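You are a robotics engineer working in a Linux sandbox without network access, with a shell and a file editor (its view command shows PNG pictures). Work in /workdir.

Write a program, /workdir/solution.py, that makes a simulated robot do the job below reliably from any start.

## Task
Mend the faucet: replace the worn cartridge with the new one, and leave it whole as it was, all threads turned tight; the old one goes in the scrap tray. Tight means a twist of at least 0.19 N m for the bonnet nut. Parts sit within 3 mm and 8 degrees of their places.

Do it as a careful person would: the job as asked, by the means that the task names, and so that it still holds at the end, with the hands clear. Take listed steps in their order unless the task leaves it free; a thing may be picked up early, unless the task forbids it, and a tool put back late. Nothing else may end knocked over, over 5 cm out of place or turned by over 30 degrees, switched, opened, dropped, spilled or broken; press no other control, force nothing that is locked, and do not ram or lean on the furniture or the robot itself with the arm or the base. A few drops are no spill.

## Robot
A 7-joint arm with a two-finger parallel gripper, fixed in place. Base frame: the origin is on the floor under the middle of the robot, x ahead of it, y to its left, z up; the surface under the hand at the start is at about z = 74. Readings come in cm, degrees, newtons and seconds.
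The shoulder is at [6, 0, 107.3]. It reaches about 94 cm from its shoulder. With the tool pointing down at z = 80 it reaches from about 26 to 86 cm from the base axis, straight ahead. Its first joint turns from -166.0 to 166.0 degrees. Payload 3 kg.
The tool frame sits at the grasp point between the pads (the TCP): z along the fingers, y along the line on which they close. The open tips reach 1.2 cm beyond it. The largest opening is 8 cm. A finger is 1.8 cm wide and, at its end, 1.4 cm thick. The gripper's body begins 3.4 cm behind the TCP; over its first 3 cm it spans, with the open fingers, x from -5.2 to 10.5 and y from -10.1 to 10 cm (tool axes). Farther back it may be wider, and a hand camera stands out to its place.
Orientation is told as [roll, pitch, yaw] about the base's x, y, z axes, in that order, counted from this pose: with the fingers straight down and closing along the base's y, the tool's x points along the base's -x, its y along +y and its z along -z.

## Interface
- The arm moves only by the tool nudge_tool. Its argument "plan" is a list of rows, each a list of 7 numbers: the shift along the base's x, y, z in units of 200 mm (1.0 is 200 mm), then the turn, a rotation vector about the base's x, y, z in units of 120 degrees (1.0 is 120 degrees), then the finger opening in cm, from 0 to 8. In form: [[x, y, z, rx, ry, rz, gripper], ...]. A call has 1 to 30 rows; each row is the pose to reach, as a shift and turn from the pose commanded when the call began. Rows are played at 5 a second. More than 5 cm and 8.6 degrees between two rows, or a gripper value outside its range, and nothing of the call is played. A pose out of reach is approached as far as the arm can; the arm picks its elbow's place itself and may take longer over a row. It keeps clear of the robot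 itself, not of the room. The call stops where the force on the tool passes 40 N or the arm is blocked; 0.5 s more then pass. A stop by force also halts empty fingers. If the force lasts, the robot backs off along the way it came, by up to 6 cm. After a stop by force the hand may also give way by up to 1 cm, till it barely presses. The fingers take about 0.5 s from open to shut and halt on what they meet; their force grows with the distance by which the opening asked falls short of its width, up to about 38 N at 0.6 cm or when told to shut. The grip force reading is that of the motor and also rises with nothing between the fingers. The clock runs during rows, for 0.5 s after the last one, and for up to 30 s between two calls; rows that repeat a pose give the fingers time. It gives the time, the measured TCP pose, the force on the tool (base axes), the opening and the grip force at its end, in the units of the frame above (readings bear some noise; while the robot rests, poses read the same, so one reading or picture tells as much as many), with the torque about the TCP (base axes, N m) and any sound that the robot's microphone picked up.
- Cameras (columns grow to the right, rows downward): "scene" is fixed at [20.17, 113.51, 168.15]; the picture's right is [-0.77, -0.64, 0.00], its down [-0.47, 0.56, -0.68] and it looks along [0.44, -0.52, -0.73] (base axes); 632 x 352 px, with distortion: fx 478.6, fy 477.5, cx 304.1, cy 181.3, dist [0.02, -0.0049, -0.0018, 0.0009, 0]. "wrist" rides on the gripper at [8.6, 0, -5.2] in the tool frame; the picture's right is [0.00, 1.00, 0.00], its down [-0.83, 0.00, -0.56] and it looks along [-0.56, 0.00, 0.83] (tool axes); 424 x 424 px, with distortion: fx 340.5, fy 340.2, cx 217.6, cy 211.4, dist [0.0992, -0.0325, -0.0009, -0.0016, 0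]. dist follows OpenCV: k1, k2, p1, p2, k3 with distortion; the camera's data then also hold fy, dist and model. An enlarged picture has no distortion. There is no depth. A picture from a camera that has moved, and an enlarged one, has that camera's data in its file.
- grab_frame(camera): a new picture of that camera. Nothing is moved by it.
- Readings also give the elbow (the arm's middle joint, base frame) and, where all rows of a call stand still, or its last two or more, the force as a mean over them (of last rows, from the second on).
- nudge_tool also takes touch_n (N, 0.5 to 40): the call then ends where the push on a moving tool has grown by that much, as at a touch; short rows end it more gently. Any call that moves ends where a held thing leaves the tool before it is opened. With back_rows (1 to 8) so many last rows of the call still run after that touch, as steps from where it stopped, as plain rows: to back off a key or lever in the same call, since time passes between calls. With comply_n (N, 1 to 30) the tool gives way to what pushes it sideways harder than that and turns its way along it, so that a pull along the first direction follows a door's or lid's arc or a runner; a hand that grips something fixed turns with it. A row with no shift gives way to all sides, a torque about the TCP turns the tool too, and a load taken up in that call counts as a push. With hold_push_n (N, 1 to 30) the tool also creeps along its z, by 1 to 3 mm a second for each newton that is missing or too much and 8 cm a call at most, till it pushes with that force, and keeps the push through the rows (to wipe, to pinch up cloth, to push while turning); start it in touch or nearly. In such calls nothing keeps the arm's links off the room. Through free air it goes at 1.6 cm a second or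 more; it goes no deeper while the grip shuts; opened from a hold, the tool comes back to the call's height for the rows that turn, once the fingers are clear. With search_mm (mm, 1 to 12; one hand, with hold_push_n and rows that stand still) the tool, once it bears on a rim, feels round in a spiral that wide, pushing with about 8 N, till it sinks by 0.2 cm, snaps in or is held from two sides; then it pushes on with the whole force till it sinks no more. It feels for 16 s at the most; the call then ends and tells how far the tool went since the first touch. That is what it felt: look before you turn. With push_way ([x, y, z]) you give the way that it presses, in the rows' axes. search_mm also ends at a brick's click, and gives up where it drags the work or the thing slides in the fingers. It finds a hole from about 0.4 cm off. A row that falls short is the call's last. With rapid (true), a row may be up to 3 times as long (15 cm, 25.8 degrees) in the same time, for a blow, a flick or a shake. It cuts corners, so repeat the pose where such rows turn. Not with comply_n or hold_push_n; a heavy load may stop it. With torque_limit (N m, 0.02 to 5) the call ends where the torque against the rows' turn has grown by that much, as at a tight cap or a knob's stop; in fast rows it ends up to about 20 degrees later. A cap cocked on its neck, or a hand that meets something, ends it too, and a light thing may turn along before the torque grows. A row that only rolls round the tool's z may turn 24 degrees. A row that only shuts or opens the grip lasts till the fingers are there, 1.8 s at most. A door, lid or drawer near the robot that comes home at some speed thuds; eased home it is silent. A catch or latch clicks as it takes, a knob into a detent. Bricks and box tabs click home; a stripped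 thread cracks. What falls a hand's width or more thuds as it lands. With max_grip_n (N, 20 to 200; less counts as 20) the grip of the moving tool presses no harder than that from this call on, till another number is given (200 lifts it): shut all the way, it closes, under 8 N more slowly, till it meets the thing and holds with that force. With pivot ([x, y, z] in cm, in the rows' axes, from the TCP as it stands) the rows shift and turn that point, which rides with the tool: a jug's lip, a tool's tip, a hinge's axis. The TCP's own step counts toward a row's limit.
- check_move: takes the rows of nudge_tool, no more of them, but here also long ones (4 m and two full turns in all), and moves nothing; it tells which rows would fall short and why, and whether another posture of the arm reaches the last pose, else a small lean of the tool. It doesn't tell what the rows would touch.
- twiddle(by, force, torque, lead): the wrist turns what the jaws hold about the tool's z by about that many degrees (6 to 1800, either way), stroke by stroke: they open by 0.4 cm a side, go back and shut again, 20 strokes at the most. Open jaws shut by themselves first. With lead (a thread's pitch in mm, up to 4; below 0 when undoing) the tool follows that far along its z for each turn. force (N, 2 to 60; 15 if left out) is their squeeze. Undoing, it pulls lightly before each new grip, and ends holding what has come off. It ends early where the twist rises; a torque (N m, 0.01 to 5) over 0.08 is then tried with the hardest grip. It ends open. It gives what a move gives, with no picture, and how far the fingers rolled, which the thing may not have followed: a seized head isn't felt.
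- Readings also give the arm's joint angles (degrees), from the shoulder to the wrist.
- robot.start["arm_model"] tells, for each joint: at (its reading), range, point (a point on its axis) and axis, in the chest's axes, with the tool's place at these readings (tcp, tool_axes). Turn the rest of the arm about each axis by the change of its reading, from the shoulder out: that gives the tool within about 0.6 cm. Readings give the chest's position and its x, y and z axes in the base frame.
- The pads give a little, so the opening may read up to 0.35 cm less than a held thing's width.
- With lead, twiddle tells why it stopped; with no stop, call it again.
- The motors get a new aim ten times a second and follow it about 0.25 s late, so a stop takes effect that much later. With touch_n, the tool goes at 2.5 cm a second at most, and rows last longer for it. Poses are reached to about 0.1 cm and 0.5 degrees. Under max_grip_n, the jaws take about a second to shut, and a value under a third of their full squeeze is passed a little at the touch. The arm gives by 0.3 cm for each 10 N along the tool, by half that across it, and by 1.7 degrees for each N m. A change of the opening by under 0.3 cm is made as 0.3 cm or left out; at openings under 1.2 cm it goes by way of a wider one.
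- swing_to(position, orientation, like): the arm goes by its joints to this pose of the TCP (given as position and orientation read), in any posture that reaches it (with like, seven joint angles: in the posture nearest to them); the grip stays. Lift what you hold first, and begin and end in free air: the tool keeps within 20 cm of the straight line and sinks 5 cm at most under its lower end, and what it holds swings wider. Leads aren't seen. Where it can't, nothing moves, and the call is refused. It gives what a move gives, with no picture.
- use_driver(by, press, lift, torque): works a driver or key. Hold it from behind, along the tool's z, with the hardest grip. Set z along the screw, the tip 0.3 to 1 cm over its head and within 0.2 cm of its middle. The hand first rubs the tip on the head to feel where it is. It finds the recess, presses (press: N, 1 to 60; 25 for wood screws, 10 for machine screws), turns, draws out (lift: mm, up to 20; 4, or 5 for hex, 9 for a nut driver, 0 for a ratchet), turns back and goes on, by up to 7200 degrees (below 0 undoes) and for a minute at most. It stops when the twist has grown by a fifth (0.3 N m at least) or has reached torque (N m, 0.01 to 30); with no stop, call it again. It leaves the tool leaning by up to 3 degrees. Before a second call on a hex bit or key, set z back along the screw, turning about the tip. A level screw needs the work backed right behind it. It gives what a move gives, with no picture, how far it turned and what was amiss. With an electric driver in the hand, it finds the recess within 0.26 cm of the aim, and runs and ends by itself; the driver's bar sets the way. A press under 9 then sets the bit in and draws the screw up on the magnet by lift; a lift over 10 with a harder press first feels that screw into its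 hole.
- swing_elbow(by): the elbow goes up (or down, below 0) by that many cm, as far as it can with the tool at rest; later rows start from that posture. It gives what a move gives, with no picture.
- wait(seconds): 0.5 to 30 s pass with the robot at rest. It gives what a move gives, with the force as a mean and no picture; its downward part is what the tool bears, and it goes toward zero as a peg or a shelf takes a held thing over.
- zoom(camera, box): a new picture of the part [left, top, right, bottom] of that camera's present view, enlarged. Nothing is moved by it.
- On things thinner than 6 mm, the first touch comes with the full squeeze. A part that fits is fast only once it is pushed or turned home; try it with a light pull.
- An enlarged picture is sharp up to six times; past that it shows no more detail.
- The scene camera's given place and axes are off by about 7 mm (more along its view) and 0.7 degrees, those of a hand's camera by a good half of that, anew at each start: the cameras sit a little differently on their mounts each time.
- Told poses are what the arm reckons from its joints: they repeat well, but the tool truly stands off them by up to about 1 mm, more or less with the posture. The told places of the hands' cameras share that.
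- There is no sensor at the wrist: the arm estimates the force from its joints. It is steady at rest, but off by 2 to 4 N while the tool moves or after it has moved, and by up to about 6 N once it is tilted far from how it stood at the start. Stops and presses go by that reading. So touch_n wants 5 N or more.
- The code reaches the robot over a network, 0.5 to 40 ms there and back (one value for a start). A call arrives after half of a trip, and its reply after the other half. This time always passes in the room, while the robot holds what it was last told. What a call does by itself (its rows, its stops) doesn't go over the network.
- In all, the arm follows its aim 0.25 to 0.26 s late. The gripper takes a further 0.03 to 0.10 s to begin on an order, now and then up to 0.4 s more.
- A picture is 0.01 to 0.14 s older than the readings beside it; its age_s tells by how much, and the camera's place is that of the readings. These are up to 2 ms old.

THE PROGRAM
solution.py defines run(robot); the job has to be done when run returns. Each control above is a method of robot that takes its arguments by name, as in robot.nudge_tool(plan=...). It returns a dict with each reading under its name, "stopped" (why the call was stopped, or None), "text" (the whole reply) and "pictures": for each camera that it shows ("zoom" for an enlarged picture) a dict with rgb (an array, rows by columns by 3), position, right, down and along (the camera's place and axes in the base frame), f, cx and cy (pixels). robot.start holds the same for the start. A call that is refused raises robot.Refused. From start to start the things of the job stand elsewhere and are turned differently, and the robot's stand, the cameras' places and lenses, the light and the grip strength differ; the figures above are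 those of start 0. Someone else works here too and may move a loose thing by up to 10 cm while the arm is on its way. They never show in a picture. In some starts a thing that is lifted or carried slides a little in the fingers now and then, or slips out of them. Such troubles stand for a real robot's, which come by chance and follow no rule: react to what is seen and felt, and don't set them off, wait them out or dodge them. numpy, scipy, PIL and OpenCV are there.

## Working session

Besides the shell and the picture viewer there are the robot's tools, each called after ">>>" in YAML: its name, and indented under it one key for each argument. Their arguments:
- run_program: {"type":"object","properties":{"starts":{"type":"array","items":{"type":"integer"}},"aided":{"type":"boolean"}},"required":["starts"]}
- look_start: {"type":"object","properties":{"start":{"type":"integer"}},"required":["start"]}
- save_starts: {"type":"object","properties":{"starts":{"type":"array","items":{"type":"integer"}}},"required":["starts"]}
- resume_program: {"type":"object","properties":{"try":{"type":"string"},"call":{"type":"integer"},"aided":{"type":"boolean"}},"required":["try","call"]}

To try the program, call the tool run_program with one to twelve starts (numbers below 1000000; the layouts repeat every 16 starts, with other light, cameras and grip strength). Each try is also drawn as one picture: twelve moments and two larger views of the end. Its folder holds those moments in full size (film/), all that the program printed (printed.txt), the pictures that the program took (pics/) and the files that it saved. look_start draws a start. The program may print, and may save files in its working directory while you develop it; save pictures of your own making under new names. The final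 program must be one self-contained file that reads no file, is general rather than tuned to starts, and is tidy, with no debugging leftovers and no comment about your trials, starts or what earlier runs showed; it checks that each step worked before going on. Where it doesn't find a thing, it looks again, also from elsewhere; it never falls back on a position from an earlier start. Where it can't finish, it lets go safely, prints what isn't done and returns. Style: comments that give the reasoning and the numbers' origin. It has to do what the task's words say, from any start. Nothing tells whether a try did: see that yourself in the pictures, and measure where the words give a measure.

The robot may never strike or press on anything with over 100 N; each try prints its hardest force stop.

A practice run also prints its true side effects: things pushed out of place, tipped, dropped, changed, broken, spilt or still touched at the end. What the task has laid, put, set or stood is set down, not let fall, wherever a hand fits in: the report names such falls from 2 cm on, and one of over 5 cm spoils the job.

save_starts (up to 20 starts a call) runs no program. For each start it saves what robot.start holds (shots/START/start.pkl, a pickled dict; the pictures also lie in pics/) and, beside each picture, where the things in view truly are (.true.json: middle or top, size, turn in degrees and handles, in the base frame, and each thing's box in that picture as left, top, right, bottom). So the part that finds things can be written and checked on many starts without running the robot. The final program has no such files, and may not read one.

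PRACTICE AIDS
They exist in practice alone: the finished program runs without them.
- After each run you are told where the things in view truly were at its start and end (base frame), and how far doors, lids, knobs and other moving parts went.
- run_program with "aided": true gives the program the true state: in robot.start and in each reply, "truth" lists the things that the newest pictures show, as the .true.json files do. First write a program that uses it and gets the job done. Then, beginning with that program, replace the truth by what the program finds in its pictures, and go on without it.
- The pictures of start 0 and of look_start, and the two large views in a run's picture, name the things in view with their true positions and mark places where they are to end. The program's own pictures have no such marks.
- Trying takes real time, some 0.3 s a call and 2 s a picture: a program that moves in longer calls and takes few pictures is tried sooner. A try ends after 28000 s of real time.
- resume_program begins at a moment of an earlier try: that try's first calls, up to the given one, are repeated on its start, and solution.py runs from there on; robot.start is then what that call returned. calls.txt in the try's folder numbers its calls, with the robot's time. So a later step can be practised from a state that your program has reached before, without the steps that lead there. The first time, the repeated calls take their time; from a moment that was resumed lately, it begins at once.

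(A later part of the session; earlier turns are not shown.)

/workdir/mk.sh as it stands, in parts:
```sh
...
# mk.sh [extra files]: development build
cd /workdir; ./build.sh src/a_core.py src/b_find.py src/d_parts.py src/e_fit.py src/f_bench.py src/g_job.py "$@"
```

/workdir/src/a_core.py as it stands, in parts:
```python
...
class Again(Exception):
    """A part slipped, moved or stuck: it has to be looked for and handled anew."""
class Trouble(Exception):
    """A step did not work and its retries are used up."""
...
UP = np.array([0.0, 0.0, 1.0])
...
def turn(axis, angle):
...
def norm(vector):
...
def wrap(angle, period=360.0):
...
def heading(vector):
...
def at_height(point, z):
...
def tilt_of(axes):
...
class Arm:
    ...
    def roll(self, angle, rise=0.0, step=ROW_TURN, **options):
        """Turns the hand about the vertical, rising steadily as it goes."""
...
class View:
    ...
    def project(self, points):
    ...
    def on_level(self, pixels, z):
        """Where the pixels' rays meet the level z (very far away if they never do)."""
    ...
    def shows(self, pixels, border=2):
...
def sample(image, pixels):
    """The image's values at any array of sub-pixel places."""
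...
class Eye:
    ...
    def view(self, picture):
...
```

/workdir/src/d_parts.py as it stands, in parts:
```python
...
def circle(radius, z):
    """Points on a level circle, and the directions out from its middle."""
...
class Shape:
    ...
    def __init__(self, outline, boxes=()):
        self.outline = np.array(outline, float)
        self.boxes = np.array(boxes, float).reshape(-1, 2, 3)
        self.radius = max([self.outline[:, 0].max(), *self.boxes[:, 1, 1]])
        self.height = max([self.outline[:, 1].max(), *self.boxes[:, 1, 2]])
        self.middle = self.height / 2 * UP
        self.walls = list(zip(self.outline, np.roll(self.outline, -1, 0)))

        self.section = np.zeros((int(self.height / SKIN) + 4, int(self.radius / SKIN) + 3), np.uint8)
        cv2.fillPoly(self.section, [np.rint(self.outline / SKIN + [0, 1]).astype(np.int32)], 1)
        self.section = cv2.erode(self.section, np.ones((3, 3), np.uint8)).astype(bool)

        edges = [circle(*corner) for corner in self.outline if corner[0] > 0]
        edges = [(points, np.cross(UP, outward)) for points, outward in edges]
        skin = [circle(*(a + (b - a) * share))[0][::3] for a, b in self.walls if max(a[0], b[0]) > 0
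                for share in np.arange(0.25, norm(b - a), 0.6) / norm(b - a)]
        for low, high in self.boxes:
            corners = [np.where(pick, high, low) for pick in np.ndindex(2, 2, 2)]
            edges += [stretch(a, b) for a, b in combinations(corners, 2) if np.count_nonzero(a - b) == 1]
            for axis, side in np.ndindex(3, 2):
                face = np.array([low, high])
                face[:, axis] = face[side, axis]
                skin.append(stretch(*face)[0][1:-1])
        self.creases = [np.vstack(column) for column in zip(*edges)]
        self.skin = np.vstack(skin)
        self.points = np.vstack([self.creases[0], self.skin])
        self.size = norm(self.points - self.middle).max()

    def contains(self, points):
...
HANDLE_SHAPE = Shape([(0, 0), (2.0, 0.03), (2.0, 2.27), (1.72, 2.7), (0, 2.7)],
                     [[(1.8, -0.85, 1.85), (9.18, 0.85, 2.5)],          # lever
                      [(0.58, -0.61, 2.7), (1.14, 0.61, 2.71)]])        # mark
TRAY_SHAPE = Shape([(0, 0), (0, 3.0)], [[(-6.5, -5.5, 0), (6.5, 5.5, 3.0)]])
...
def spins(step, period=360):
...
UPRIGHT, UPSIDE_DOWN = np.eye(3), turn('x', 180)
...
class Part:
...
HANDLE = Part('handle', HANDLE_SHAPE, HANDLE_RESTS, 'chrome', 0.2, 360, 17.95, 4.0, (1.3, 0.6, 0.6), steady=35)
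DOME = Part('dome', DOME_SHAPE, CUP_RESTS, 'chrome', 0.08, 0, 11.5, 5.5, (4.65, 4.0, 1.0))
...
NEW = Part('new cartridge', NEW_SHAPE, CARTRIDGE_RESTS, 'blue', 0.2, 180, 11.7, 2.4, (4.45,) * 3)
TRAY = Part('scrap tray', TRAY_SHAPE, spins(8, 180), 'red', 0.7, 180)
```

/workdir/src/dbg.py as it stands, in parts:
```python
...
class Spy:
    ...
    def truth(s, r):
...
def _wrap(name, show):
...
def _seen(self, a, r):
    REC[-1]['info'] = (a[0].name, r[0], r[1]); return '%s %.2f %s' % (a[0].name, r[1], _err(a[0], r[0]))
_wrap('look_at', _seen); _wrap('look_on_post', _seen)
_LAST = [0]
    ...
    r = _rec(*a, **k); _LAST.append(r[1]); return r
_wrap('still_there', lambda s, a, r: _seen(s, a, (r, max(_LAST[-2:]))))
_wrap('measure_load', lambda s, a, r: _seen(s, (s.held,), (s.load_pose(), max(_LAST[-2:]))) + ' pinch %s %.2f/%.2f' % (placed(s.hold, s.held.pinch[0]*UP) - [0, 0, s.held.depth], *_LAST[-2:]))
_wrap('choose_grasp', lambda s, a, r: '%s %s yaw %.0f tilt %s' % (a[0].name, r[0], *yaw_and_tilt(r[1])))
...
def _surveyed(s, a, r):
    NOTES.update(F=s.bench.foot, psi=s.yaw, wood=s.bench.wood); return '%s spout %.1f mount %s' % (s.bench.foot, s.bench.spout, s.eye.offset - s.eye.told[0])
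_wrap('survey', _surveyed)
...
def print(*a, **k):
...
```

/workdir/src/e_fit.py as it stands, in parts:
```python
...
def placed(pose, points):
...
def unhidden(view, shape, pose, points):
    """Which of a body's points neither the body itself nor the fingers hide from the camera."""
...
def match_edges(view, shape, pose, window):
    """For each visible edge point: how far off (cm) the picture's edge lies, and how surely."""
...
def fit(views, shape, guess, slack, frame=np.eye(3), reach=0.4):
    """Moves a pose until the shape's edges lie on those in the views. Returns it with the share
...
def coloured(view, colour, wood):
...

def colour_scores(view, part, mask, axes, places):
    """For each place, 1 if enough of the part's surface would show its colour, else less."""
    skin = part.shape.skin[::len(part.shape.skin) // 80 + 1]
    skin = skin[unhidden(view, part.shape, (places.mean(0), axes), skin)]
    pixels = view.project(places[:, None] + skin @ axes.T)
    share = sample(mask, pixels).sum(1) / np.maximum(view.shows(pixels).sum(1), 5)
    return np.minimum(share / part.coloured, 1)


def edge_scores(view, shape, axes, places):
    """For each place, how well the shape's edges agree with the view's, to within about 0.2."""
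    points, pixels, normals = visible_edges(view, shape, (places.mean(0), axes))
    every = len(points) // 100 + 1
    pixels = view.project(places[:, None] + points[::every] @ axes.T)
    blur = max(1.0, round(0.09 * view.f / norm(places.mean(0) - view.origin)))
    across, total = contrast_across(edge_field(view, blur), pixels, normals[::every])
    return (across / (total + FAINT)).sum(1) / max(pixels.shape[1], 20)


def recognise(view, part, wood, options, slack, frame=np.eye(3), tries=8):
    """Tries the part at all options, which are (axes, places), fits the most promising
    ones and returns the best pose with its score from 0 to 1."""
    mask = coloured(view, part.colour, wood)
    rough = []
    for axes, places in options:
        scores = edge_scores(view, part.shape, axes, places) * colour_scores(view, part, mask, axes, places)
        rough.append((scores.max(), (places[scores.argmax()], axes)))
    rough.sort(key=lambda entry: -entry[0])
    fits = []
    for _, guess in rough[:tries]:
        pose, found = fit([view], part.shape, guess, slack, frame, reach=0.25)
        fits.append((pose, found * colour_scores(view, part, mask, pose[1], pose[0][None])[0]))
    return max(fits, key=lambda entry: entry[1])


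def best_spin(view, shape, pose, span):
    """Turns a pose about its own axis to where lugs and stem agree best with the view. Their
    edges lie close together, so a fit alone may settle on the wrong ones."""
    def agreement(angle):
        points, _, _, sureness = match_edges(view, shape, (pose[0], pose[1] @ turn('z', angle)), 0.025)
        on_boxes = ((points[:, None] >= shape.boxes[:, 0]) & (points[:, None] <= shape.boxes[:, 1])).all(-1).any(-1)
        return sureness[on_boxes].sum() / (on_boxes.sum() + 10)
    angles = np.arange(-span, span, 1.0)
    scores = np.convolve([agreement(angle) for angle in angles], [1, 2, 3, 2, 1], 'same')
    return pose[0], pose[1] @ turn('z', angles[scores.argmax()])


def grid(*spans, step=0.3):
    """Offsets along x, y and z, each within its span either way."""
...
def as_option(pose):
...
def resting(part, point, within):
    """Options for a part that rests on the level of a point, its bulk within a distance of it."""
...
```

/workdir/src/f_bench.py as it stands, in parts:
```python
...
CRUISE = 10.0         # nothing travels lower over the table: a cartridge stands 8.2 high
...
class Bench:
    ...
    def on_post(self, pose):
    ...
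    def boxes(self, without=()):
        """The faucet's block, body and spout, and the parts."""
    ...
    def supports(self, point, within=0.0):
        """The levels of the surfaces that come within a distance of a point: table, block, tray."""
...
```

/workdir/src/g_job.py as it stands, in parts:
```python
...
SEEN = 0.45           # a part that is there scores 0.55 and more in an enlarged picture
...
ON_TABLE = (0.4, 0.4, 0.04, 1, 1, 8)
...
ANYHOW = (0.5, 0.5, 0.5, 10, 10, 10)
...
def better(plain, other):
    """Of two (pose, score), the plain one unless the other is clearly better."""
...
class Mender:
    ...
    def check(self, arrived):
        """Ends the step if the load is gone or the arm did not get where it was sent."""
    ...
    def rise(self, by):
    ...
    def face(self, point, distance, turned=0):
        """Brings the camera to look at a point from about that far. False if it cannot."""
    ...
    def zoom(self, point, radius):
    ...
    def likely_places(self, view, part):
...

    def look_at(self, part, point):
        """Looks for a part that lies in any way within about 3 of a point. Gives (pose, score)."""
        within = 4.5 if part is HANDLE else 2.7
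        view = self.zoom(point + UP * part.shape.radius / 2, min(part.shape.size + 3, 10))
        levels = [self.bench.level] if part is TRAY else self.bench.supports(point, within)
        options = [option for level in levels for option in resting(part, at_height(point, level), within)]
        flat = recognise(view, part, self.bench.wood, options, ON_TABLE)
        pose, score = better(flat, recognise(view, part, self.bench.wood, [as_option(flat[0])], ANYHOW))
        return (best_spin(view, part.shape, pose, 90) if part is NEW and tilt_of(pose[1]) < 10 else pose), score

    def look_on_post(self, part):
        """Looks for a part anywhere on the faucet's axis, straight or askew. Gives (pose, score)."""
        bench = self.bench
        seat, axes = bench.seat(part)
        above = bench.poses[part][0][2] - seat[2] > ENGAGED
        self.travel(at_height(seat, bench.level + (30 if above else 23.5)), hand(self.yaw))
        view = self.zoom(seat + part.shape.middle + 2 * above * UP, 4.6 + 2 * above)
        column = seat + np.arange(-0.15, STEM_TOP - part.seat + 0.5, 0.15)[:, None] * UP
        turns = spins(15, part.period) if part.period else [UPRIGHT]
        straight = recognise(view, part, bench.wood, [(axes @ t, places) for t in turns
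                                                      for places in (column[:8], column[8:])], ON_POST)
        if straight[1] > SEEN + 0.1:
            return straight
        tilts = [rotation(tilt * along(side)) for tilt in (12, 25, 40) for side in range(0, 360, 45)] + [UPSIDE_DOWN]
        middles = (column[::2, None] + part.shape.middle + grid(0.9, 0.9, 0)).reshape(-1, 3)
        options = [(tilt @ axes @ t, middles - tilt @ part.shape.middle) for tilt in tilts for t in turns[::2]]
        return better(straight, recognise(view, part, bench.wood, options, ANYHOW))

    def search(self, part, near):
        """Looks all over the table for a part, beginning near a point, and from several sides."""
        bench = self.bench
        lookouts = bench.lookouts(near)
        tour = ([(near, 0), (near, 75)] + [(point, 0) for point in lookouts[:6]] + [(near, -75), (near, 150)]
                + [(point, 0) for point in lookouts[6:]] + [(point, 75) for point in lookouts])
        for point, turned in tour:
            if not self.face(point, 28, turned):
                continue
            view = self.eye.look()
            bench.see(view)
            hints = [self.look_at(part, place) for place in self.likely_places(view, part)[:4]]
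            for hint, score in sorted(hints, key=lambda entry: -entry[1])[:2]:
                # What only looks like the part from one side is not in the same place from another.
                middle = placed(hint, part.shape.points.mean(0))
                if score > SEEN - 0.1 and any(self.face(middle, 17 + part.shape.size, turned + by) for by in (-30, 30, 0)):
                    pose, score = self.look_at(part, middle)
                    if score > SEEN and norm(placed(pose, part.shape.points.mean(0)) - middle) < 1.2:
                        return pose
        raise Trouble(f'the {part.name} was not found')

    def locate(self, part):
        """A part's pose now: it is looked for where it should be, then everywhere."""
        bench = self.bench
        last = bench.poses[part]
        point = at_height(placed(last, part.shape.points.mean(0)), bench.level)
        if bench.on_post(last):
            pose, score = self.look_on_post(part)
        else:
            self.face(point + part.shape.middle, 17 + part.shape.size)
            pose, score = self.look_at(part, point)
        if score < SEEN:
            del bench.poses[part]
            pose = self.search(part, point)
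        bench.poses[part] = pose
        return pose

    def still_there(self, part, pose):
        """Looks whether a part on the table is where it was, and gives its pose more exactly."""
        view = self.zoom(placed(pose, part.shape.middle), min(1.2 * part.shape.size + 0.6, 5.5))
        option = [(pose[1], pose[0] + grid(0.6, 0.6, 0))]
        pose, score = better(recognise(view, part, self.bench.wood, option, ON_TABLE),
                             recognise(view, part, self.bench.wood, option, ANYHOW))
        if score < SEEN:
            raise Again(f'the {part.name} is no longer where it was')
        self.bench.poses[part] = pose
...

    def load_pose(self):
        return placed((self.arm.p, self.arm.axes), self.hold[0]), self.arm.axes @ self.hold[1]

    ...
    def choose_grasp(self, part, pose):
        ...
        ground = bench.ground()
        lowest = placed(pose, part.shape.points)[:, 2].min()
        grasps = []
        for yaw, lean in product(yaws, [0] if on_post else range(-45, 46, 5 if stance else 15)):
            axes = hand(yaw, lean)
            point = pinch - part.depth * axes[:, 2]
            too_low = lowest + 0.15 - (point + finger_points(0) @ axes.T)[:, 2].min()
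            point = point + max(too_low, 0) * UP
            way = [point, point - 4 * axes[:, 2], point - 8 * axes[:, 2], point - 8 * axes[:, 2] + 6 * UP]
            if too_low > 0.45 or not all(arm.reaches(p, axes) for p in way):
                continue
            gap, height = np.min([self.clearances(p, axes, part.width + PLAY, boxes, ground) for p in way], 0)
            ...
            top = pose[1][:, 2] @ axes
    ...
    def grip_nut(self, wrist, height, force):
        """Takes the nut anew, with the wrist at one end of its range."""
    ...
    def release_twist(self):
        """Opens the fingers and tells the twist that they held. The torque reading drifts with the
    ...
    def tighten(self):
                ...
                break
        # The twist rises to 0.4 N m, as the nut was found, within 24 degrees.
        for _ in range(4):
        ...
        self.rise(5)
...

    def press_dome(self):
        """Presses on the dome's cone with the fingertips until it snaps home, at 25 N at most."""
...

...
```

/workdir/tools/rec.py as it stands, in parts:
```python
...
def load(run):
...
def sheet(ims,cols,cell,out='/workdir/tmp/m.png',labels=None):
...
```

View /workdir/tmp/m.png

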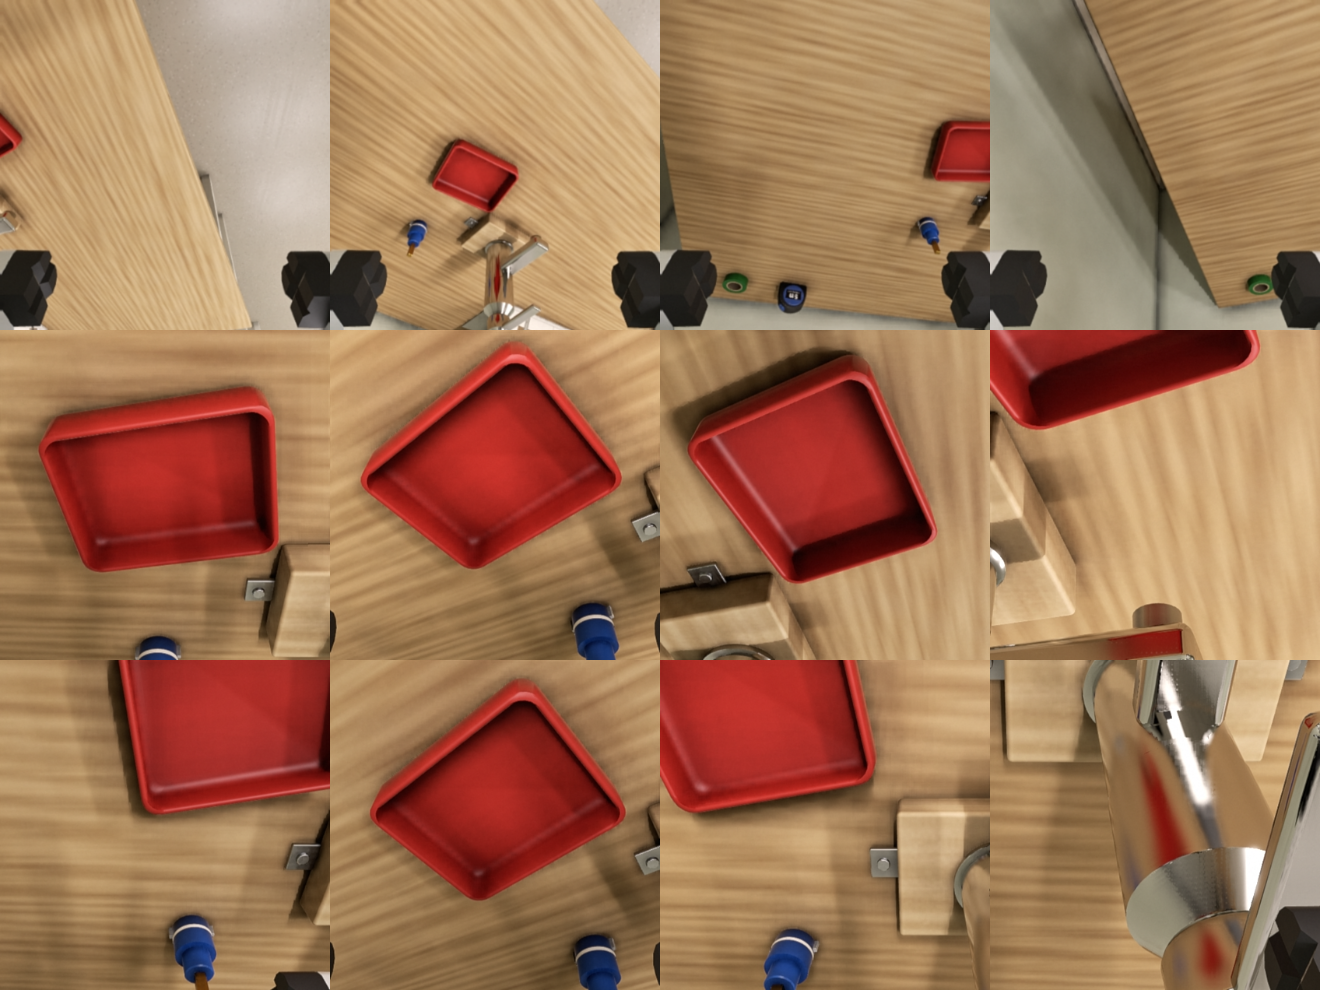

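```bash
cd /workdir && grep -E 'tighten|press_dome' runs/025_start51/log.txt | sed -E 's/<bring.*(\{| t )/ \1/' | cut -c1-215; ls runs/025_start51; python3 - <<'E'
import json,glob,numpy as np
for s in range(32,48):
    f=glob.glob(f'/workdir/shots/{s}/pics/*scene*.true.json') or glob.glob(f'/workdir/shots/{s%16}/pics/*scene*.true.json')
    if not f: continue
    d=json.load(open(f[0])); d=d if isinstance(d,list) else d.get('things',d)
    out=[]
    for t in d:
        if t['name'] in('trim dome','scrap tray','new cartridge'):
            c=t.get('centre') or t.get('top'); out.append('%s r=%.0f b=%.0f'%(t['name'][:5],np.hypot(c[0]-6,c[1]),np.degrees(np.arctan2(c[1],c[0]-6)))+(' %s'%t['size'] if 'tray' in t['name'] else ''))
    print(s%16,out)
E
```

```text
278 grip<grip_nut<tighten<fasten  t 462.8 p [56.51, 49.49, 97.37] o [0.0, 0.1, 45.2] e [-0.03  0.02 -0.04] F [-0.9, 0.2, 0.0] Tz 0.09 w 6.87 0.0  
279 follow<arc<grip_nut<tighten<fasten  t 467.3 p [56.51, 49.46, 91.68] o [0.3, 0.0, -167.6] e [-0.04 -0.   -0.08] F [0.2, 0.3, -0.6] Tz 0.08 w 6.87 0.1  
280 follow<arc<grip_nut<tighten<fasten  t 468.5 p [56.53, 49.44, 90.91] o [0.2, 0.0, -145.6] e [-0.02 -0.02 -0.  ] F [-0.1, 0.8, -0.4] Tz 0.01 w 6.87 0.1  
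281 grip<grip_nut<tighten<fasten  t 470.6 p [56.52, 49.45, 90.91] o [0.2, 0.0, -145.6] e [-0.02 -0.   -0.  ] F [0.0, 0.5, 0.1] Tz 0.0 w 4.7 19.9  
282 follow<line<tighten<fasten  t 471.3 p [56.52, 49.45, 90.91] o [0.2, 0.0, -145.6] e [-0.02 -0.    0.08] F [-0.2, 0.2, 1.9] Tz -0.02 w 4.7 20.0  
283 roll<tighten<fasten  t 475.8 p [56.56, 49.49, 90.78] o [0.2, 0.0, 54.1] e [0.02 0.04 0.01] F [-0.5, 0.3, -0.1] Tz 0.06 w 4.7 20.4  
284 roll<tighten<fasten  t 478.4 p [56.57, 49.45, 90.74] o [0.0, -0.1, -25.8] e [ 0.03 -0.    0.01] F [0.0, 1.2, 1.5] Tz 0.1 w 4.7 20.1  
285 grip<release_twist<g<tighten<fasten  t 479.7 p [56.57, 49.45, 90.74] o [0.0, -0.1, -25.8] e [ 0.03 -0.    0.01] F [0.2, 1.0, 1.4] Tz 0.06 w 7.0 0.0  
286 grip<grip_nut<tighten<fasten  t 480.8 p [56.57, 49.45, 90.74] o [0.0, -0.1, -25.8] e [ 0.03 -0.    0.01] F [0.2, 1.1, 1.4] Tz 0.08 w 7.0 0.0  
287 follow<arc<grip_nut<tighten<fasten  t 485.4 p [56.58, 49.41, 90.74] o [-0.2, 0.0, 124.3] e [ 0.03 -0.05 -0.04] F [-0.8, 0.4, -0.6] Tz -0.01 w 7.0 0.0  
288 follow<arc<grip_nut<tighten<fasten  t 488.3 p [56.54, 49.49, 90.82] o [0.2, 0.0, -145.6] e [-0.01  0.03  0.01] F [0.2, 0.8, 0.2] Tz 0.03 w 7.0 0.0  
289 grip<grip_nut<tighten<fasten  t 490.4 p [56.54, 49.48, 90.78] o [0.2, 0.0, -145.5] e [-0.01  0.01 -0.04] F [0.4, 0.9, 0.2] Tz 0.03 w 4.69 20.1  
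290 follow<line<tighten<fasten  t 491.1 p [56.54, 49.48, 90.78] o [0.2, 0.0, -145.5] e [-0.01  0.01  0.04] F [0.3, 0.4, 2.1] Tz 0.03 w 4.69 20.4  
291 roll<tighten<fasten  t 495.6 p [56.56, 49.48, 90.7] o [0.0, 0.0, 54.2] e [0.01 0.01 0.03] F [-1.6, 0.1, 0.1] Tz 0.0 w 4.69 20.0  
292 roll<tighten<fasten  t 498.1 p [56.57, 49.46, 90.66] o [-0.2, 0.0, -25.8] e [ 0.02 -0.01  0.02] F [1.2, 0.0, 0.2] Tz 0.12 w 4.69 20.6  
293 grip<release_twist<g<tighten<fasten  t 499.4 p [56.57, 49.46, 90.66] o [-0.2, 0.0, -25.8] e [ 0.02 -0.01  0.02] F [0.9, 0.1, 0.1] Tz 0.13 w 6.99 0.1  
294 grip<grip_nut<tighten<fasten  t 500.6 p [56.57, 49.46, 90.66] o [-0.2, 0.0, -25.8] e [ 0.02 -0.01  0.02] F [0.7, 0.1, 0.3] Tz 0.14 w 6.99 0.1  
295 follow<arc<grip_nut<tighten<fasten  t 505.2 p [56.51, 49.42, 90.68] o [-0.1, 0.1, 124.6] e [-0.04 -0.04 -0.  ] F [0.0, -0.4, -0.4] Tz 0.11 w 6.99 0.0  
296 follow<arc<grip_nut<tighten<fasten  t 508.1 p [56.63, 49.43, 90.64] o [-0.1, -0.1, -145.7] e [ 0.08 -0.03 -0.07] F [0.5, 1.3, 1.7] Tz -0.04 w 6.99 0.1  
297 grip<grip_nut<tighten<fasten  t 510.2 p [56.54, 49.46, 90.74] o [-0.3, -0.1, -145.7] e [-0.03  0.01  0.04] F [0.8, 0.8, 1.2] Tz -0.05 w 4.72 19.6  
298 follow<line<tighten<fasten  t 510.9 p [56.54, 49.46, 90.74] o [-0.3, -0.1, -145.7] e [-0.03  0.01  0.12] F [0.6, 0.5, 3.6] Tz -0.06 w 4.72 19.5  
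299 roll<tighten<fasten  t 515.5 p [56.54, 49.48, 90.64] o [-0.3, -0.1, 54.1] e [-0.03  0.03  0.09] F [0.2, 0.6, 3.0] Tz 0.02 w 4.72 20.1  
300 roll<tighten<fasten  t 518.0 p [56.55, 49.46, 90.6] o [-0.3, 0.0, -25.8] e [-0.02  0.01  0.08] F [1.7, 2.5, 2.1] Tz 0.13 w 4.72 19.4  
301 grip<release_twist<g<tighten<fasten  t 519.4 p [56.55, 49.45, 90.49] o [-0.3, 0.0, -25.8] e [-0.02 -0.   -0.03] F [1.7, 1.8, -0.5] Tz 0.04 w 7.02 0.0  
302 grip<grip_nut<tighten<fasten  t 520.5 p [56.55, 49.45, 90.49] o [-0.3, 0.0, -25.8] e [-0.02 -0.   -0.03] F [1.8, 1.8, -0.5] Tz 0.04 w 7.02 0.2  
303 follow<arc<grip_nut<tighten<fasten  t 525.0 p [56.5, 49.45, 90.57] o [0.0, 0.3, 119.9] e [-0.05 -0.01 -0.01] F [0.0, 0.1, 0.2] Tz 0.01 w 7.02 0.1  
304 follow<arc<grip_nut<tighten<fasten  t 528.1 p [56.53, 49.46, 90.61] o [0.1, 0.1, -145.6] e [-0.02  0.   -0.  ] F [-0.2, 2.0, -0.3] Tz 0.08 w 7.02 0.1  
305 grip<grip_nut<tighten<fasten  t 530.2 p [56.52, 49.47, 90.61] o [0.1, 0.1, -145.7] e [-0.02  0.01 -0.  ] F [-0.6, 2.6, -0.2] Tz 0.08 w 4.7 20.4  
306 follow<line<tighten<fasten  t 530.9 p [56.52, 49.47, 90.61] o [0.1, 0.1, -145.7] e [-0.02  0.01  0.08] F [-0.7, 2.2, 1.7] Tz 0.06 w 4.7 20.6  
307 roll<tighten<fasten  t 535.5 p [56.56, 49.49, 90.52] o [-0.1, 0.1, 54.1] e [0.02 0.03 0.05] F [0.9, -0.2, -0.5] Tz -0.11 w 4.7 20.1  
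308 roll<tighten<fasten  t 538.0 p [56.57, 49.46, 90.48] o [-0.2, 0.1, -25.7] e [0.03 0.   0.05] F [-0.2, 1.1, -0.5] Tz 0.04 w 4.7 19.9  
309 grip<release_twist<g<tighten<fasten  t 539.3 p [56.57, 49.45, 90.49] o [-0.2, 0.1, -25.7] e [ 0.03 -0.01  0.06] F [-0.1, 1.0, -0.4] Tz 0.0 w 7.0 0.1  
310 grip<grip_nut<tighten<fasten  t 540.4 p [56.57, 49.45, 90.48] o [-0.2, 0.1, -25.7] e [ 0.03 -0.01  0.05] F [-0.2, 1.0, -0.4] Tz 0.0 w 7.0 0.1  
311 follow<arc<grip_nut<tighten<fasten  t 544.9 p [56.51, 49.45, 90.48] o [0.1, 0.1, 124.4] e [-0.04 -0.01 -0.  ] F [-0.1, 0.1, -1.8] Tz -0.01 w 7.0 0.0  
312 follow<arc<grip_nut<tighten<fasten  t 547.8 p [56.52, 49.44, 90.54] o [-0.1, -0.1, -145.6] e [-0.03 -0.02  0.03] F [1.4, -0.4, -0.1] Tz 0.02 w 7.0 0.0  
313 grip<grip_nut<tighten<fasten  t 550.1 p [56.51, 49.45, 90.55] o [0.0, -0.1, -145.6] e [-0.03 -0.    0.03] F [1.3, -0.6, 0.3] Tz 0.04 w 4.68 19.8  
314 follow<line<tighten<fasten  t 550.9 p [56.51, 49.45, 90.55] o [0.0, -0.1, -145.6] e [-0.03 -0.    0.11] F [0.9, -0.8, 2.2] Tz 0.03 w 4.68 20.0  
315 roll<tighten<fasten  t 555.9 p [56.52, 49.43, 90.39] o [0.0, 0.0, 54.3] e [-0.02 -0.02  0.02] F [0.6, 0.6, -1.0] Tz 0.22 w 4.71 18.5  
316 roll<tighten<fasten  t 558.9 p [56.57, 49.46, 90.38] o [-0.1, -0.1, -25.4] e [0.03 0.01 0.04] F [0.7, 1.0, 1.2] Tz 0.1 w 4.73 19.7  
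317 grip<release_twist<g<tighten<fasten  t 560.0 p [56.58, 49.45, 90.38] o [-0.1, -0.1, -25.7] e [ 0.04 -0.    0.04] F [0.9, 0.6, 0.6] Tz -0.01 w 7.03 0.0  
318 grip<grip_nut<tighten<fasten  t 561.1 p [56.57, 49.45, 90.38] o [-0.1, -0.1, -25.7] e [ 0.03 -0.    0.04] F [0.8, 0.6, 0.7] Tz -0.02 w 7.03 0.1  
319 follow<arc<grip_nut<tighten<fasten  t 565.6 p [56.57, 49.49, 90.5] o [0.0, -0.3, 124.7] e [0.03 0.03 0.05] F [0.2, 0.8, -0.4] Tz -0.03 w 7.03 0.1  
320 follow<arc<grip_nut<tighten<fasten  t 568.6 p [56.55, 49.47, 90.56] o [0.0, 0.0, -145.5] e [0.   0.01 0.05] F [-0.1, 0.9, -0.9] Tz 0.0 w 7.03 0.0  
321 grip<grip_nut<tighten<fasten  t 570.9 p [56.54, 49.49, 90.55] o [0.0, 0.0, -145.8] e [-0.01  0.03  0.02] F [1.8, 2.0, -0.2] Tz 0.01 w 4.7 20.0  
322 follow<line<tighten<fasten  t 571.6 p [56.54, 49.49, 90.55] o [0.0, 0.0, -145.8] e [-0.01  0.03  0.1 ] F [1.6, 1.6, 2.2] Tz 0.01 w 4.7 20.4  
323 roll<tighten<fasten  t 576.1 p [56.53, 49.41, 90.41] o [0.1, -0.1, 54.7] e [-0.02 -0.05  0.03] F [0.1, 1.9, -0.4] Tz 0.21 w 4.72 21.0  
324 roll<tighten<fasten  t 578.6 p [56.59, 49.44, 90.36] o [-0.1, -0.2, -25.2] e [ 0.04 -0.02  0.01] F [0.8, 0.8, 0.4] Tz 0.21 w 4.73 21.0  
325 grip<release_twist<g<tighten<fasten  t 579.9 p [56.5, 49.45, 90.39] o [-0.1, -0.2, -25.7] e [-0.05 -0.01  0.04] F [1.2, 0.6, 0.7] Tz -0.03 w 7.03 0.1  
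326 grip<grip_nut<tighten<fasten  t 581.0 p [56.5, 49.45, 90.39] o [-0.1, -0.2, -25.7] e [-0.05 -0.01  0.04] F [1.0, 0.6, 0.6] Tz -0.04 w 7.03 0.0  
327 follow<arc<grip_nut<tighten<fasten  t 585.2 p [56.57, 49.46, 90.56] o [-0.1, 0.0, 104.2] e [0.02 0.   0.05] F [1.0, -0.2, 0.1] Tz 0.03 w 7.03 0.1  
328 grip<grip_nut<tighten<fasten  t 586.5 p [56.53, 49.45, 90.55] o [-0.1, 0.0, 104.2] e [-0.02 -0.01  0.02] F [0.4, -0.1, 0.0] Tz 0.01 w 4.67 40.3  
329 roll<tighten<fasten  t 589.0 p [56.52, 49.41, 90.57] o [0.1, 0.1, 74.5] e [-0.03 -0.05  0.04] F [1.7, 0.8, 0.4] Tz 0.22 w 4.65 38.8  
330 grip<release_twist<g<tighten<fasten  t 590.3 p [56.52, 49.41, 90.57] o [0.1, 0.1, 74.0] e [-0.03 -0.05  0.04] F [0.9, 0.2, -0.2] Tz 0.02 w 7.05 0.0  
331 grip<grip_nut<tighten<fasten  t 591.4 p [56.52, 49.41, 90.57] o [0.1, 0.1, 74.0] e [-0.03 -0.05  0.04] F [0.8, 0.2, 0.0] Tz 0.03 w 7.05 0.1  
332 follow<arc<grip_nut<tighten<fasten  t 592.9 p [56.52, 49.47, 90.46] o [0.0, 0.0, 104.4] e [-0.03  0.01 -0.05] F [0.0, 0.9, -0.6] Tz -0.07 w 7.05 0.1  
333 grip<grip_nut<tighten<fasten  t 594.2 p [56.57, 49.47, 90.48] o [0.0, 0.0, 104.3] e [ 0.03  0.01 -0.02] F [0.4, 0.7, -0.1] Tz -0.06 w 4.67 40.1  
334 roll<tighten<fasten  t 596.8 p [56.59, 49.56, 90.46] o [0.1, -0.1, 74.7] e [ 0.05  0.1  -0.04] F [2.4, 2.7, 0.6] Tz 0.36 w 4.64 39.1  
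335 grip<release_twist<g<tighten<fasten  t 598.1 p [56.56, 49.47, 90.47] o [0.1, -0.1, 74.2] e [ 0.02  0.01 -0.03] F [-0.1, -0.4, 0.1] Tz 0.01 w 7.04 0.1  
336 follow<line<rise<tighten<fasten  t 599.4 p [56.52, 49.41, 95.48] o [0.1, -0.1, 74.2] e [-0.02 -0.05  0.01] F [-0.8, -0.7, -0.6] Tz -0.11 w 7.04 0.2  
382 follow<travel<press_dome<fasten  t 669.6 p [56.56, 49.5, 94.92] o [0.2, -0.1, 45.2] e [0.01 0.04 0.01] F [0.3, 1.8, 0.6] Tz 0.01 w 3.61 0.0  
383 follow<line<feel_to<press_dome<fasten  t heard: snap
384 follow<line<rise<press_dome<fasten  t 674.3 p [56.51, 49.43, 96.84] o [0.2, -0.1, 45.2] e [-0.04 -0.04  0.03] F [0.4, -0.3, -0.9] Tz 0.07 w 3.61 0.0  
calls.txt
film
film.png
log.txt
pics
printed.txt
rec.pkl
solution.py
0 ['new c r=75 b=27', 'trim  r=77 b=40', 'scrap r=59 b=36 [12.2, 10.2]', 'scrap r=59 b=36 [13.0, 11.0, 3.0]']
1 ['new c r=56 b=65', 'trim  r=71 b=79', 'scrap r=71 b=65 [12.2, 10.2]']
2 ['new c r=57 b=15', 'trim  r=69 b=31', 'scrap r=60 b=2 [12.2, 10.2]']
3 ['new c r=64 b=28', 'trim  r=71 b=44', 'scrap r=79 b=20 [12.2, 10.2]']
4 ['new c r=77 b=27', 'trim  r=74 b=37', 'scrap r=61 b=11 [12.2, 10.2]']
5 ['new c r=64 b=78', 'trim  r=70 b=95', 'scrap r=76 b=69 [12.2, 10.2]']
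6 ['new c r=79 b=85', 'trim  r=70 b=95', 'scrap r=76 b=69 [12.2, 10.2]']
7 ['new c r=53 b=25', 'trim  r=71 b=34', 'scrap r=60 b=7 [12.2, 10.2]']
8 ['new c r=73 b=41', 'trim  r=71 b=52', 'scrap r=76 b=27 [12.2, 10.2]']
9 ['new c r=70 b=27', 'trim  r=74 b=37', 'scrap r=61 b=11 [12.2, 10.2]']
10 ['new c r=83 b=22', 'trim  r=78 b=35', 'scrap r=66 b=10 [12.2, 10.2]']
11 ['new c r=66 b=38', 'trim  r=74 b=37', 'scrap r=61 b=11 [12.2, 10.2]', 'scrap r=61 b=11 [13.0, 11.0, 3.0]']
12 ['new c r=73 b=21', 'trim  r=75 b=32', 'scrap r=65 b=6 [12.2, 10.2]']
13 ['new c r=69 b=18', 'trim  r=75 b=32', 'scrap r=65 b=6 [12.2, 10.2]']
14 ['new c r=72 b=74', 'trim  r=70 b=87', 'scrap r=75 b=65 [12.2, 10.2]']
15 ['new c r=77 b=26', 'trim  r=74 b=37', 'scrap r=61 b=24 [12.2, 10.2]']
```

```bash
cd /workdir && python3 - <<'E'
import re
def sub(f,a,b,n=1):
    s=open(f).read(); assert s.count(a)>=1,(f,a); 
    if n==1: assert s.count(a)==1,(f,a,s.count(a))
    open(f,'w').write(s.replace(a,b))
e='src/e_fit.py'; g='src/g_job.py'
s=open(e).read()
a=s.index('def colour_scores'); b=s.index('def edge_scores')
s=s[:a]+'''def colour_scores(view, part, wood, axes, places):
    """For each place, 1 if enough of the part's surface would show its colour, else less."""
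    skin = part.shape.skin[::len(part.shape.skin) // 80 + 1]
    skin = skin[unhidden(view, part.shape, (places.mean(0), axes), skin)]
    pixels = view.project(places[:, None] + skin @ axes.T)
    share = sample(coloured(view, part.colour, wood), pixels).sum(1) / np.maximum(view.shows(pixels).sum(1), 5)
    return np.minimum(share / part.coloured, 1)


'''+s[b:]
a=s.index('def recognise'); b=s.index('def best_spin')
s=s[:a]+'''def recognise(views, part, wood, options, slack, frame=np.eye(3), tries=8):
    """Tries the part at all options, which are (axes, places), fits the most promising
    ones and returns the best pose with its score from 0 to 1."""
    def colour(axes, places):
        return np.mean([colour_scores(view, part, wood, axes, places) for view in views], 0)

    rough = []
    for axes, places in options:
        scores = sum(edge_scores(view, part.shape, axes, places) for view in views) * colour(axes, places)
        rough.append((scores.max(), (places[scores.argmax()], axes)))
    rough.sort(key=lambda entry: -entry[0])
    fits = []
    for _, guess in rough[:tries]:
        pose, found = fit(views, part.shape, guess, slack, frame, reach=0.25)
        fits.append((pose, found * colour(pose[1], pose[0][None])[0]))
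    return max(fits, key=lambda entry: entry[1])


def find_tray(view, wood, point):
    """The pose of the tray near a point on the table, and a score by its size. Its footprint is
    what looks red both at the level of its floor and at that of its rim."""
    cells = point + grid(12, 12, 0, step=0.2).reshape(121, 121, 3)
    red = coloured(view, TRAY.colour, wood)
    inside = sample(red, view.project(cells)) * sample(red, view.project(cells + TRAY.shape.height * UP)) > 0.5
    _, labels = cv2.connectedComponents(cv2.morphologyEx(inside.astype(np.uint8), cv2.MORPH_OPEN, np.ones((5, 5))))
    if not labels.any():
        return (point, UPRIGHT), 0.0
    largest = labels == np.bincount(labels[labels > 0]).argmax()
    middle, size, angle = cv2.minAreaRect(cells[largest][:, :2].astype(np.float32))
    misfit = abs(np.sort(size)[::-1] - 2 * TRAY.shape.boxes[0, 1, :2]).max()
    return (at_height(middle, point[2]), turn('z', angle + 90 * (size[0] < size[1]))), 1 - misfit / 2


'''+s[b:]
open(e,'w').write(s)
s=open(g).read()
s=s.replace('recognise(view, ','recognise([view], ')
open(g,'w').write(s)
sub('src/d_parts.py',"TRAY = Part('scrap tray', TRAY_SHAPE, spins(8, 180), 'red', 0.7, 180)","TRAY = Part('scrap tray', TRAY_SHAPE, [], 'red', 0.7)")
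E
cat > tmp/a2.py <<'E'
exec(open('/workdir/tools/rec.py').read())
for run in ('025_start48','025_start51'):
    V,N=load(run)
    for v in V:
        if v.info and v.info[0]=='scrap tray' and 'scrap tray' in v.truth:
            t=v.truth['scrap tray']; c=np.array(t['centre']); p=v.on_level(v.centre*0+np.array(v.rgb.shape[1::-1])/2,77.2); p[2]=73.9
            pose,sc=find_tray(v,N['wood'],p)
            print(v.n,'%.2f'%sc,(pose[0]-c)[:2],'%.1f'%wrap(heading(pose[1][:,0])-t['yaw'],180),end=' | ')
    print()
E
python3 tmp/a2.py
```

```text
45 0.79 [ 0.13 -0.1 ] -0.5 | 47 0.84 [ 0.08 -0.14] -0.5 | 51 0.86 [-0.01 -0.09] -0.9 | 52 -3.10 [1.41 5.26] 80.0 | 54 0.71 [-0.06 -0.08] -0.5 | 57 0.76 [ 0.16 -0.13] -0.5 | 59 0.84 [ 0.06 -0.14] -0.5 | 62 0.78 [ 0.13 -0.18] -0.5 | 64 0.84 [ 0.03 -0.11] -0.5 | 67 -0.70 [ 1.67 -0.95] -10.0 | 69 0.85 [ 0.07 -0.15] -0.8 | 72 -0.57 [1.57 0.08] -0.9 | 73 -3.87 [21.82 17.71] -84.1 | 75 0.84 [ 0.07 -0.13] -0.5 | 78 -0.33 [-0.88 -0.22] -1.9 | 80 0.86 [ 0.08 -0.1 ] -0.5 | 83 -0.40 [-1.46 -0.08] -10.0 | 85 0.86 [ 0.08 -0.12] -0.5 | 89 -2.77 [-3.49 -0.73] -0.8 | 91 0.87 [ 0.04 -0.07] -1.3 | 95 0.00 [ -1.71 -16.62] 80.0 | 103 0.00 [18.56 12.72] 80.0 | 134 0.79 [0.05 0.06] -0.7 | 136 0.86 [ 0.05 -0.14] -0.5 | 139 0.89 [ 0.03 -0.12] -0.5 | 141 0.83 [ 0.04 -0.09] -0.5 | 144 -0.94 [1.17 0.12] -7.8 | 146 0.73 [-0.03 -0.09] -0.5 | 149 -1.62 [1.31 1.64] -6.6 | 150 -3.83 [12.24 28.87] -21.3 | 152 0.73 [-0.02 -0.09] -0.5 | 155 -2.60 [-2.01 -3.84] -10.0 | 158 0.00 [-15.11   5.84] 80.0 | 161 -1.55 [-0.78 -2.91] 87.8 | 163 0.71 [-0.04 -0.09] -0.5 | 
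45 0.73 [-0.04  0.14] 0.0 | 47 0.80 [-0.05 -0.03] 0.0 | 201 0.73 [-0.05 -0.04] 0.0 | 214 0.73 [ 0.02 -0.06] 0.0 | 411 0.73 [-0.02  0.02] 0.0 | 
```

```bash
cd /workdir && cat > tools/ed.py <<'E'
def sub(f,a,b,n=1):
    f='/workdir/src/'+f; s=open(f).read(); assert s.count(a)>=1,(f,a)
    if n==1: assert s.count(a)==1,(f,a,s.count(a))
    open(f,'w').write(s.replace(a,b))
def between(f,a,b,new):
    f='/workdir/src/'+f; s=open(f).read(); i=s.index(a); j=s.index(b,i+1) if b else len(s)
    open(f,'w').write(s[:i]+new+s[j:])
E
python3 - <<'E'
exec(open('/workdir/tools/ed.py').read())
sub('d_parts.py','''        self.size = norm(self.points - self.middle).max()
''','''        self.bulk = self.points.mean(0)
        self.size = norm(self.points - self.bulk).max()
''')
sub('e_fit.py',"misfit = abs(np.sort(size)[::-1] - 2","misfit = abs(np.sort(size)[::-1] + 0.2 - 2")
between('g_job.py','    def look_at(','    def look_on_post','''    def close_up(self, part, point):
        """An enlarged picture that shows the whole part if its bulk is within 3 of a point."""
        return self.zoom(at_height(point, self.bench.level + part.shape.radius / 2), part.shape.size + 3)

    def look_at(self, part, point, views):
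        """Looks for a part that lies in any way within about 3 of a point. Gives (pose, score)."""
        bench = self.bench
        if part is TRAY:
            return find_tray(views[-1], bench.wood, at_height(point, bench.level))
        within = 4.5 if part is HANDLE else 2.7
        options = [option for level in bench.supports(point, within)
                   for option in resting(part, at_height(point, level), within)]
        flat = recognise(views, part, bench.wood, options, ON_TABLE, tries=12)
        pose, score = better(flat, recognise(views, part, bench.wood, [as_option(flat[0])], ANYHOW))
        return (best_spin(views[-1], part.shape, pose, 90) if part is NEW and tilt_of(pose[1]) < 10 else pose), score

    def look_again(self, part, pose):
        """Looks whether a part on the table is where it was. Gives (pose, score)."""
        wood = self.bench.wood
        if part is TRAY:
            return find_tray(self.close_up(part, pose[0]), wood, pose[0])
        views = [self.zoom(placed(pose, part.shape.middle), min(1.2 * part.shape.size + 1, 6))]
        option = [(pose[1], pose[0] + grid(0.6, 0.6, 0))]
        return better(recognise(views, part, wood, option, ON_TABLE), recognise(views, part, wood, option, ANYHOW))

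''')
between('g_job.py','            hints = [self.look_at(part, place)','        raise Trouble(f\'the {part.name} was not found','''            hints = [self.look_at(part, place, [self.close_up(part, place)])
                     for place in self.likely_places(view, part)[:4]]
            for hint, score in sorted(hints, key=lambda entry: -entry[1])[:2]:
                # What only looks like the part from one side does not from another.
                bulk = placed(hint, part.shape.bulk)
                views = [self.close_up(part, bulk) for by in (-30, 30)
                         if score > SEEN - 0.1 and self.face(bulk, 17 + part.shape.size, turned + by)]
                if len(views) == 1 and self.face(bulk, 17 + part.shape.size, turned):
                    views.append(self.close_up(part, bulk))
                if views:
                    pose, score = self.look_at(part, bulk, views)
                    if score > SEEN:
                        return pose
''')
between('g_job.py','    def locate(','    def load_pose','''    def locate(self, part):
        """A part's pose now: it is looked for where it should be, then everywhere."""
        bench = self.bench
        last = bench.poses[part]
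        bulk = placed(last, part.shape.bulk)
        if bench.on_post(last):
            pose, score = self.look_on_post(part)
        else:
            self.face(bulk, 17 + part.shape.size)
            pose, score = self.look_again(part, last)
        if score < SEEN:
            del bench.poses[part]
            pose = self.search(part, at_height(bulk, bench.level))
        bench.poses[part] = pose
        return pose

    def still_there(self, part, pose):
        pose, score = self.look_again(part, pose)
        if score < SEEN:
            raise Again(f'the {part.name} is no longer where it was')
        self.bench.poses[part] = pose
        return pose

''')
sub('g_job.py','''            way = [point, point - 4 * axes[:, 2], point - 8 * axes[:, 2], point - 8 * axes[:, 2] + 6 * UP]
''','''            way = [point - back * axes[:, 2] for back in (0, 4, 8)]
            way.append(at_height(way[-1], max(way[-1][2], bench.level + CRUISE + 5)))
''')
between('g_job.py','        # The twist rises to 0.4','    def press_dome','''        # The twist rises to 0.4 N m, as the nut was found, within 24 degrees. A reading of it is
        # good to 0.05, so two strokes have to agree.
        twists = []
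        for _ in range(6):
            self.grip_nut(60, 0, 200)
            self.check(arm.roll(-30, step=3))
            twists.append(self.release_twist())
            if len(twists) > 1 and min(twists[-2:]) > 0.25:
                print(f'the bonnet nut holds {np.mean(twists[-2:]):.2f} N m')
                return self.rise(5)
        self.rise(5)
        raise Again('the bonnet nut does not get tight')

''')
sub('dbg.py',"_wrap('look_at', _seen); _wrap('look_on_post', _seen)","_wrap('look_at', _seen); _wrap('look_on_post', _seen); _wrap('look_again', _seen)")
sub('dbg.py',"_wrap('still_there', lambda s, a, r: _seen(s, a, (r, max(_LAST[-2:]))))\n","")
sub('dbg.py',"    NOTES.update(F=s.bench.foot,","    NOTES.update(bare=s.bench.bare, shoulder=s.arm.shoulder, F=s.bench.foot,")
E
cat > tmp/a3.py <<'E'
exec(open('/workdir/tools/rec.py').read())
import time
V,N=load('025_start51')
for v in V:
    if v.info and v.info[0]=='handle' and v.tag.startswith('look_at'):
        t=v.truth['faucet handle']; c=np.array(t['centre']); ax=turn('z',-134); true=(c-ax@[3.6,0,1.35]-[0,0,.1],ax)
        print(v.n, 'true', recognise([v],HANDLE,N['wood'],[(ax,true[0]+grid(.6,.6,0))],ON_TABLE)[1])
        p=at_height(placed(true,HANDLE.shape.bulk),73.91)
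        for tries in (8,16,40):
            t0=time.time(); pose,sc=recognise([v],HANDLE,N['wood'],resting(HANDLE,p,4.5),ON_TABLE,tries=tries); print(tries,sc,pose[0],tilt_of(pose[1]),time.time()-t0)
        cv2.imwrite('/workdir/tmp/h%d.png'%v.n,v.rgb[...,::-1])
print([ (p.name, p.shape.size.round(1), p.shape.bulk) for p in (HANDLE,DOME,NEW,TRAY)])
E
python3 tmp/a3.py
```

```text
71 true 0.5261711381786851
8 0.5594686844722713 [30.12 45.82 76.62] 179.92208108157473 2.2862534523010254
16 0.5594686844722713 [30.12 45.82 76.62] 179.92208108157473 2.5089738368988037
40 0.5594686844722713 [30.12 45.82 76.62] 179.92208108157473 3.1441397666931152
388 true 0.5741559342300269
8 0.5722132911302641 [37.89 53.89 73.9 ] 1.2205439679182937 2.417569875717163
16 0.5722132911302641 [37.89 53.89 73.9 ] 1.2205439679182937 2.646068572998047
40 0.5722132911302641 [37.89 53.89 73.9 ] 1.2205439679182937 3.626042127609253
[('handle', np.float64(6.7), array([ 2.51, -0.  ,  1.92])), ('dome', np.float64(4.5), array([ 0.03, -0.  ,  3.47])), ('new cartridge', np.float64(5.2), array([ 0.01, -0.  ,  2.96])), ('scrap tray', np.float64(8.6), array([-0. , -0. ,  1.5]))]
```

```bash
cd /workdir && cat > tmp/a4.py <<'E'
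exec(open('/workdir/tools/rec.py').read())
V,N=load('025_start51')
def draw(v,shape,pose,S=640):
    k=S/v.rgb.shape[1]; im=cv2.resize(v.rgb,None,fx=k,fy=k,interpolation=cv2.INTER_CUBIC)
    pts,nr,off,sure=match_edges(v,shape,pose,0.05)
    for p,s in zip(v.project(placed(pose,pts)),sure): cv2.circle(im,tuple(((p+.5)*k-.5).round().astype(int).tolist()),1,(0,255,0) if s>.5 else (255,0,0),-1)
    return im
v=[v for v in V if v.n==71][0]
t=v.truth['faucet handle']; c=np.array(t['centre']); ax=turn('z',-134); true=(c-ax@[3.6,0,1.35]-[0,0,.1],ax)
p1=recognise([v],HANDLE,N['wood'],[(ax,true[0]+grid(.6,.6,0))],ON_TABLE)[0]
sheet([draw(v,HANDLE_SHAPE,p1),draw(v,HANDLE_SHAPE,v.info[1])],2,640)
E
python3 tmp/a4.py
```

```text
(no output)
```

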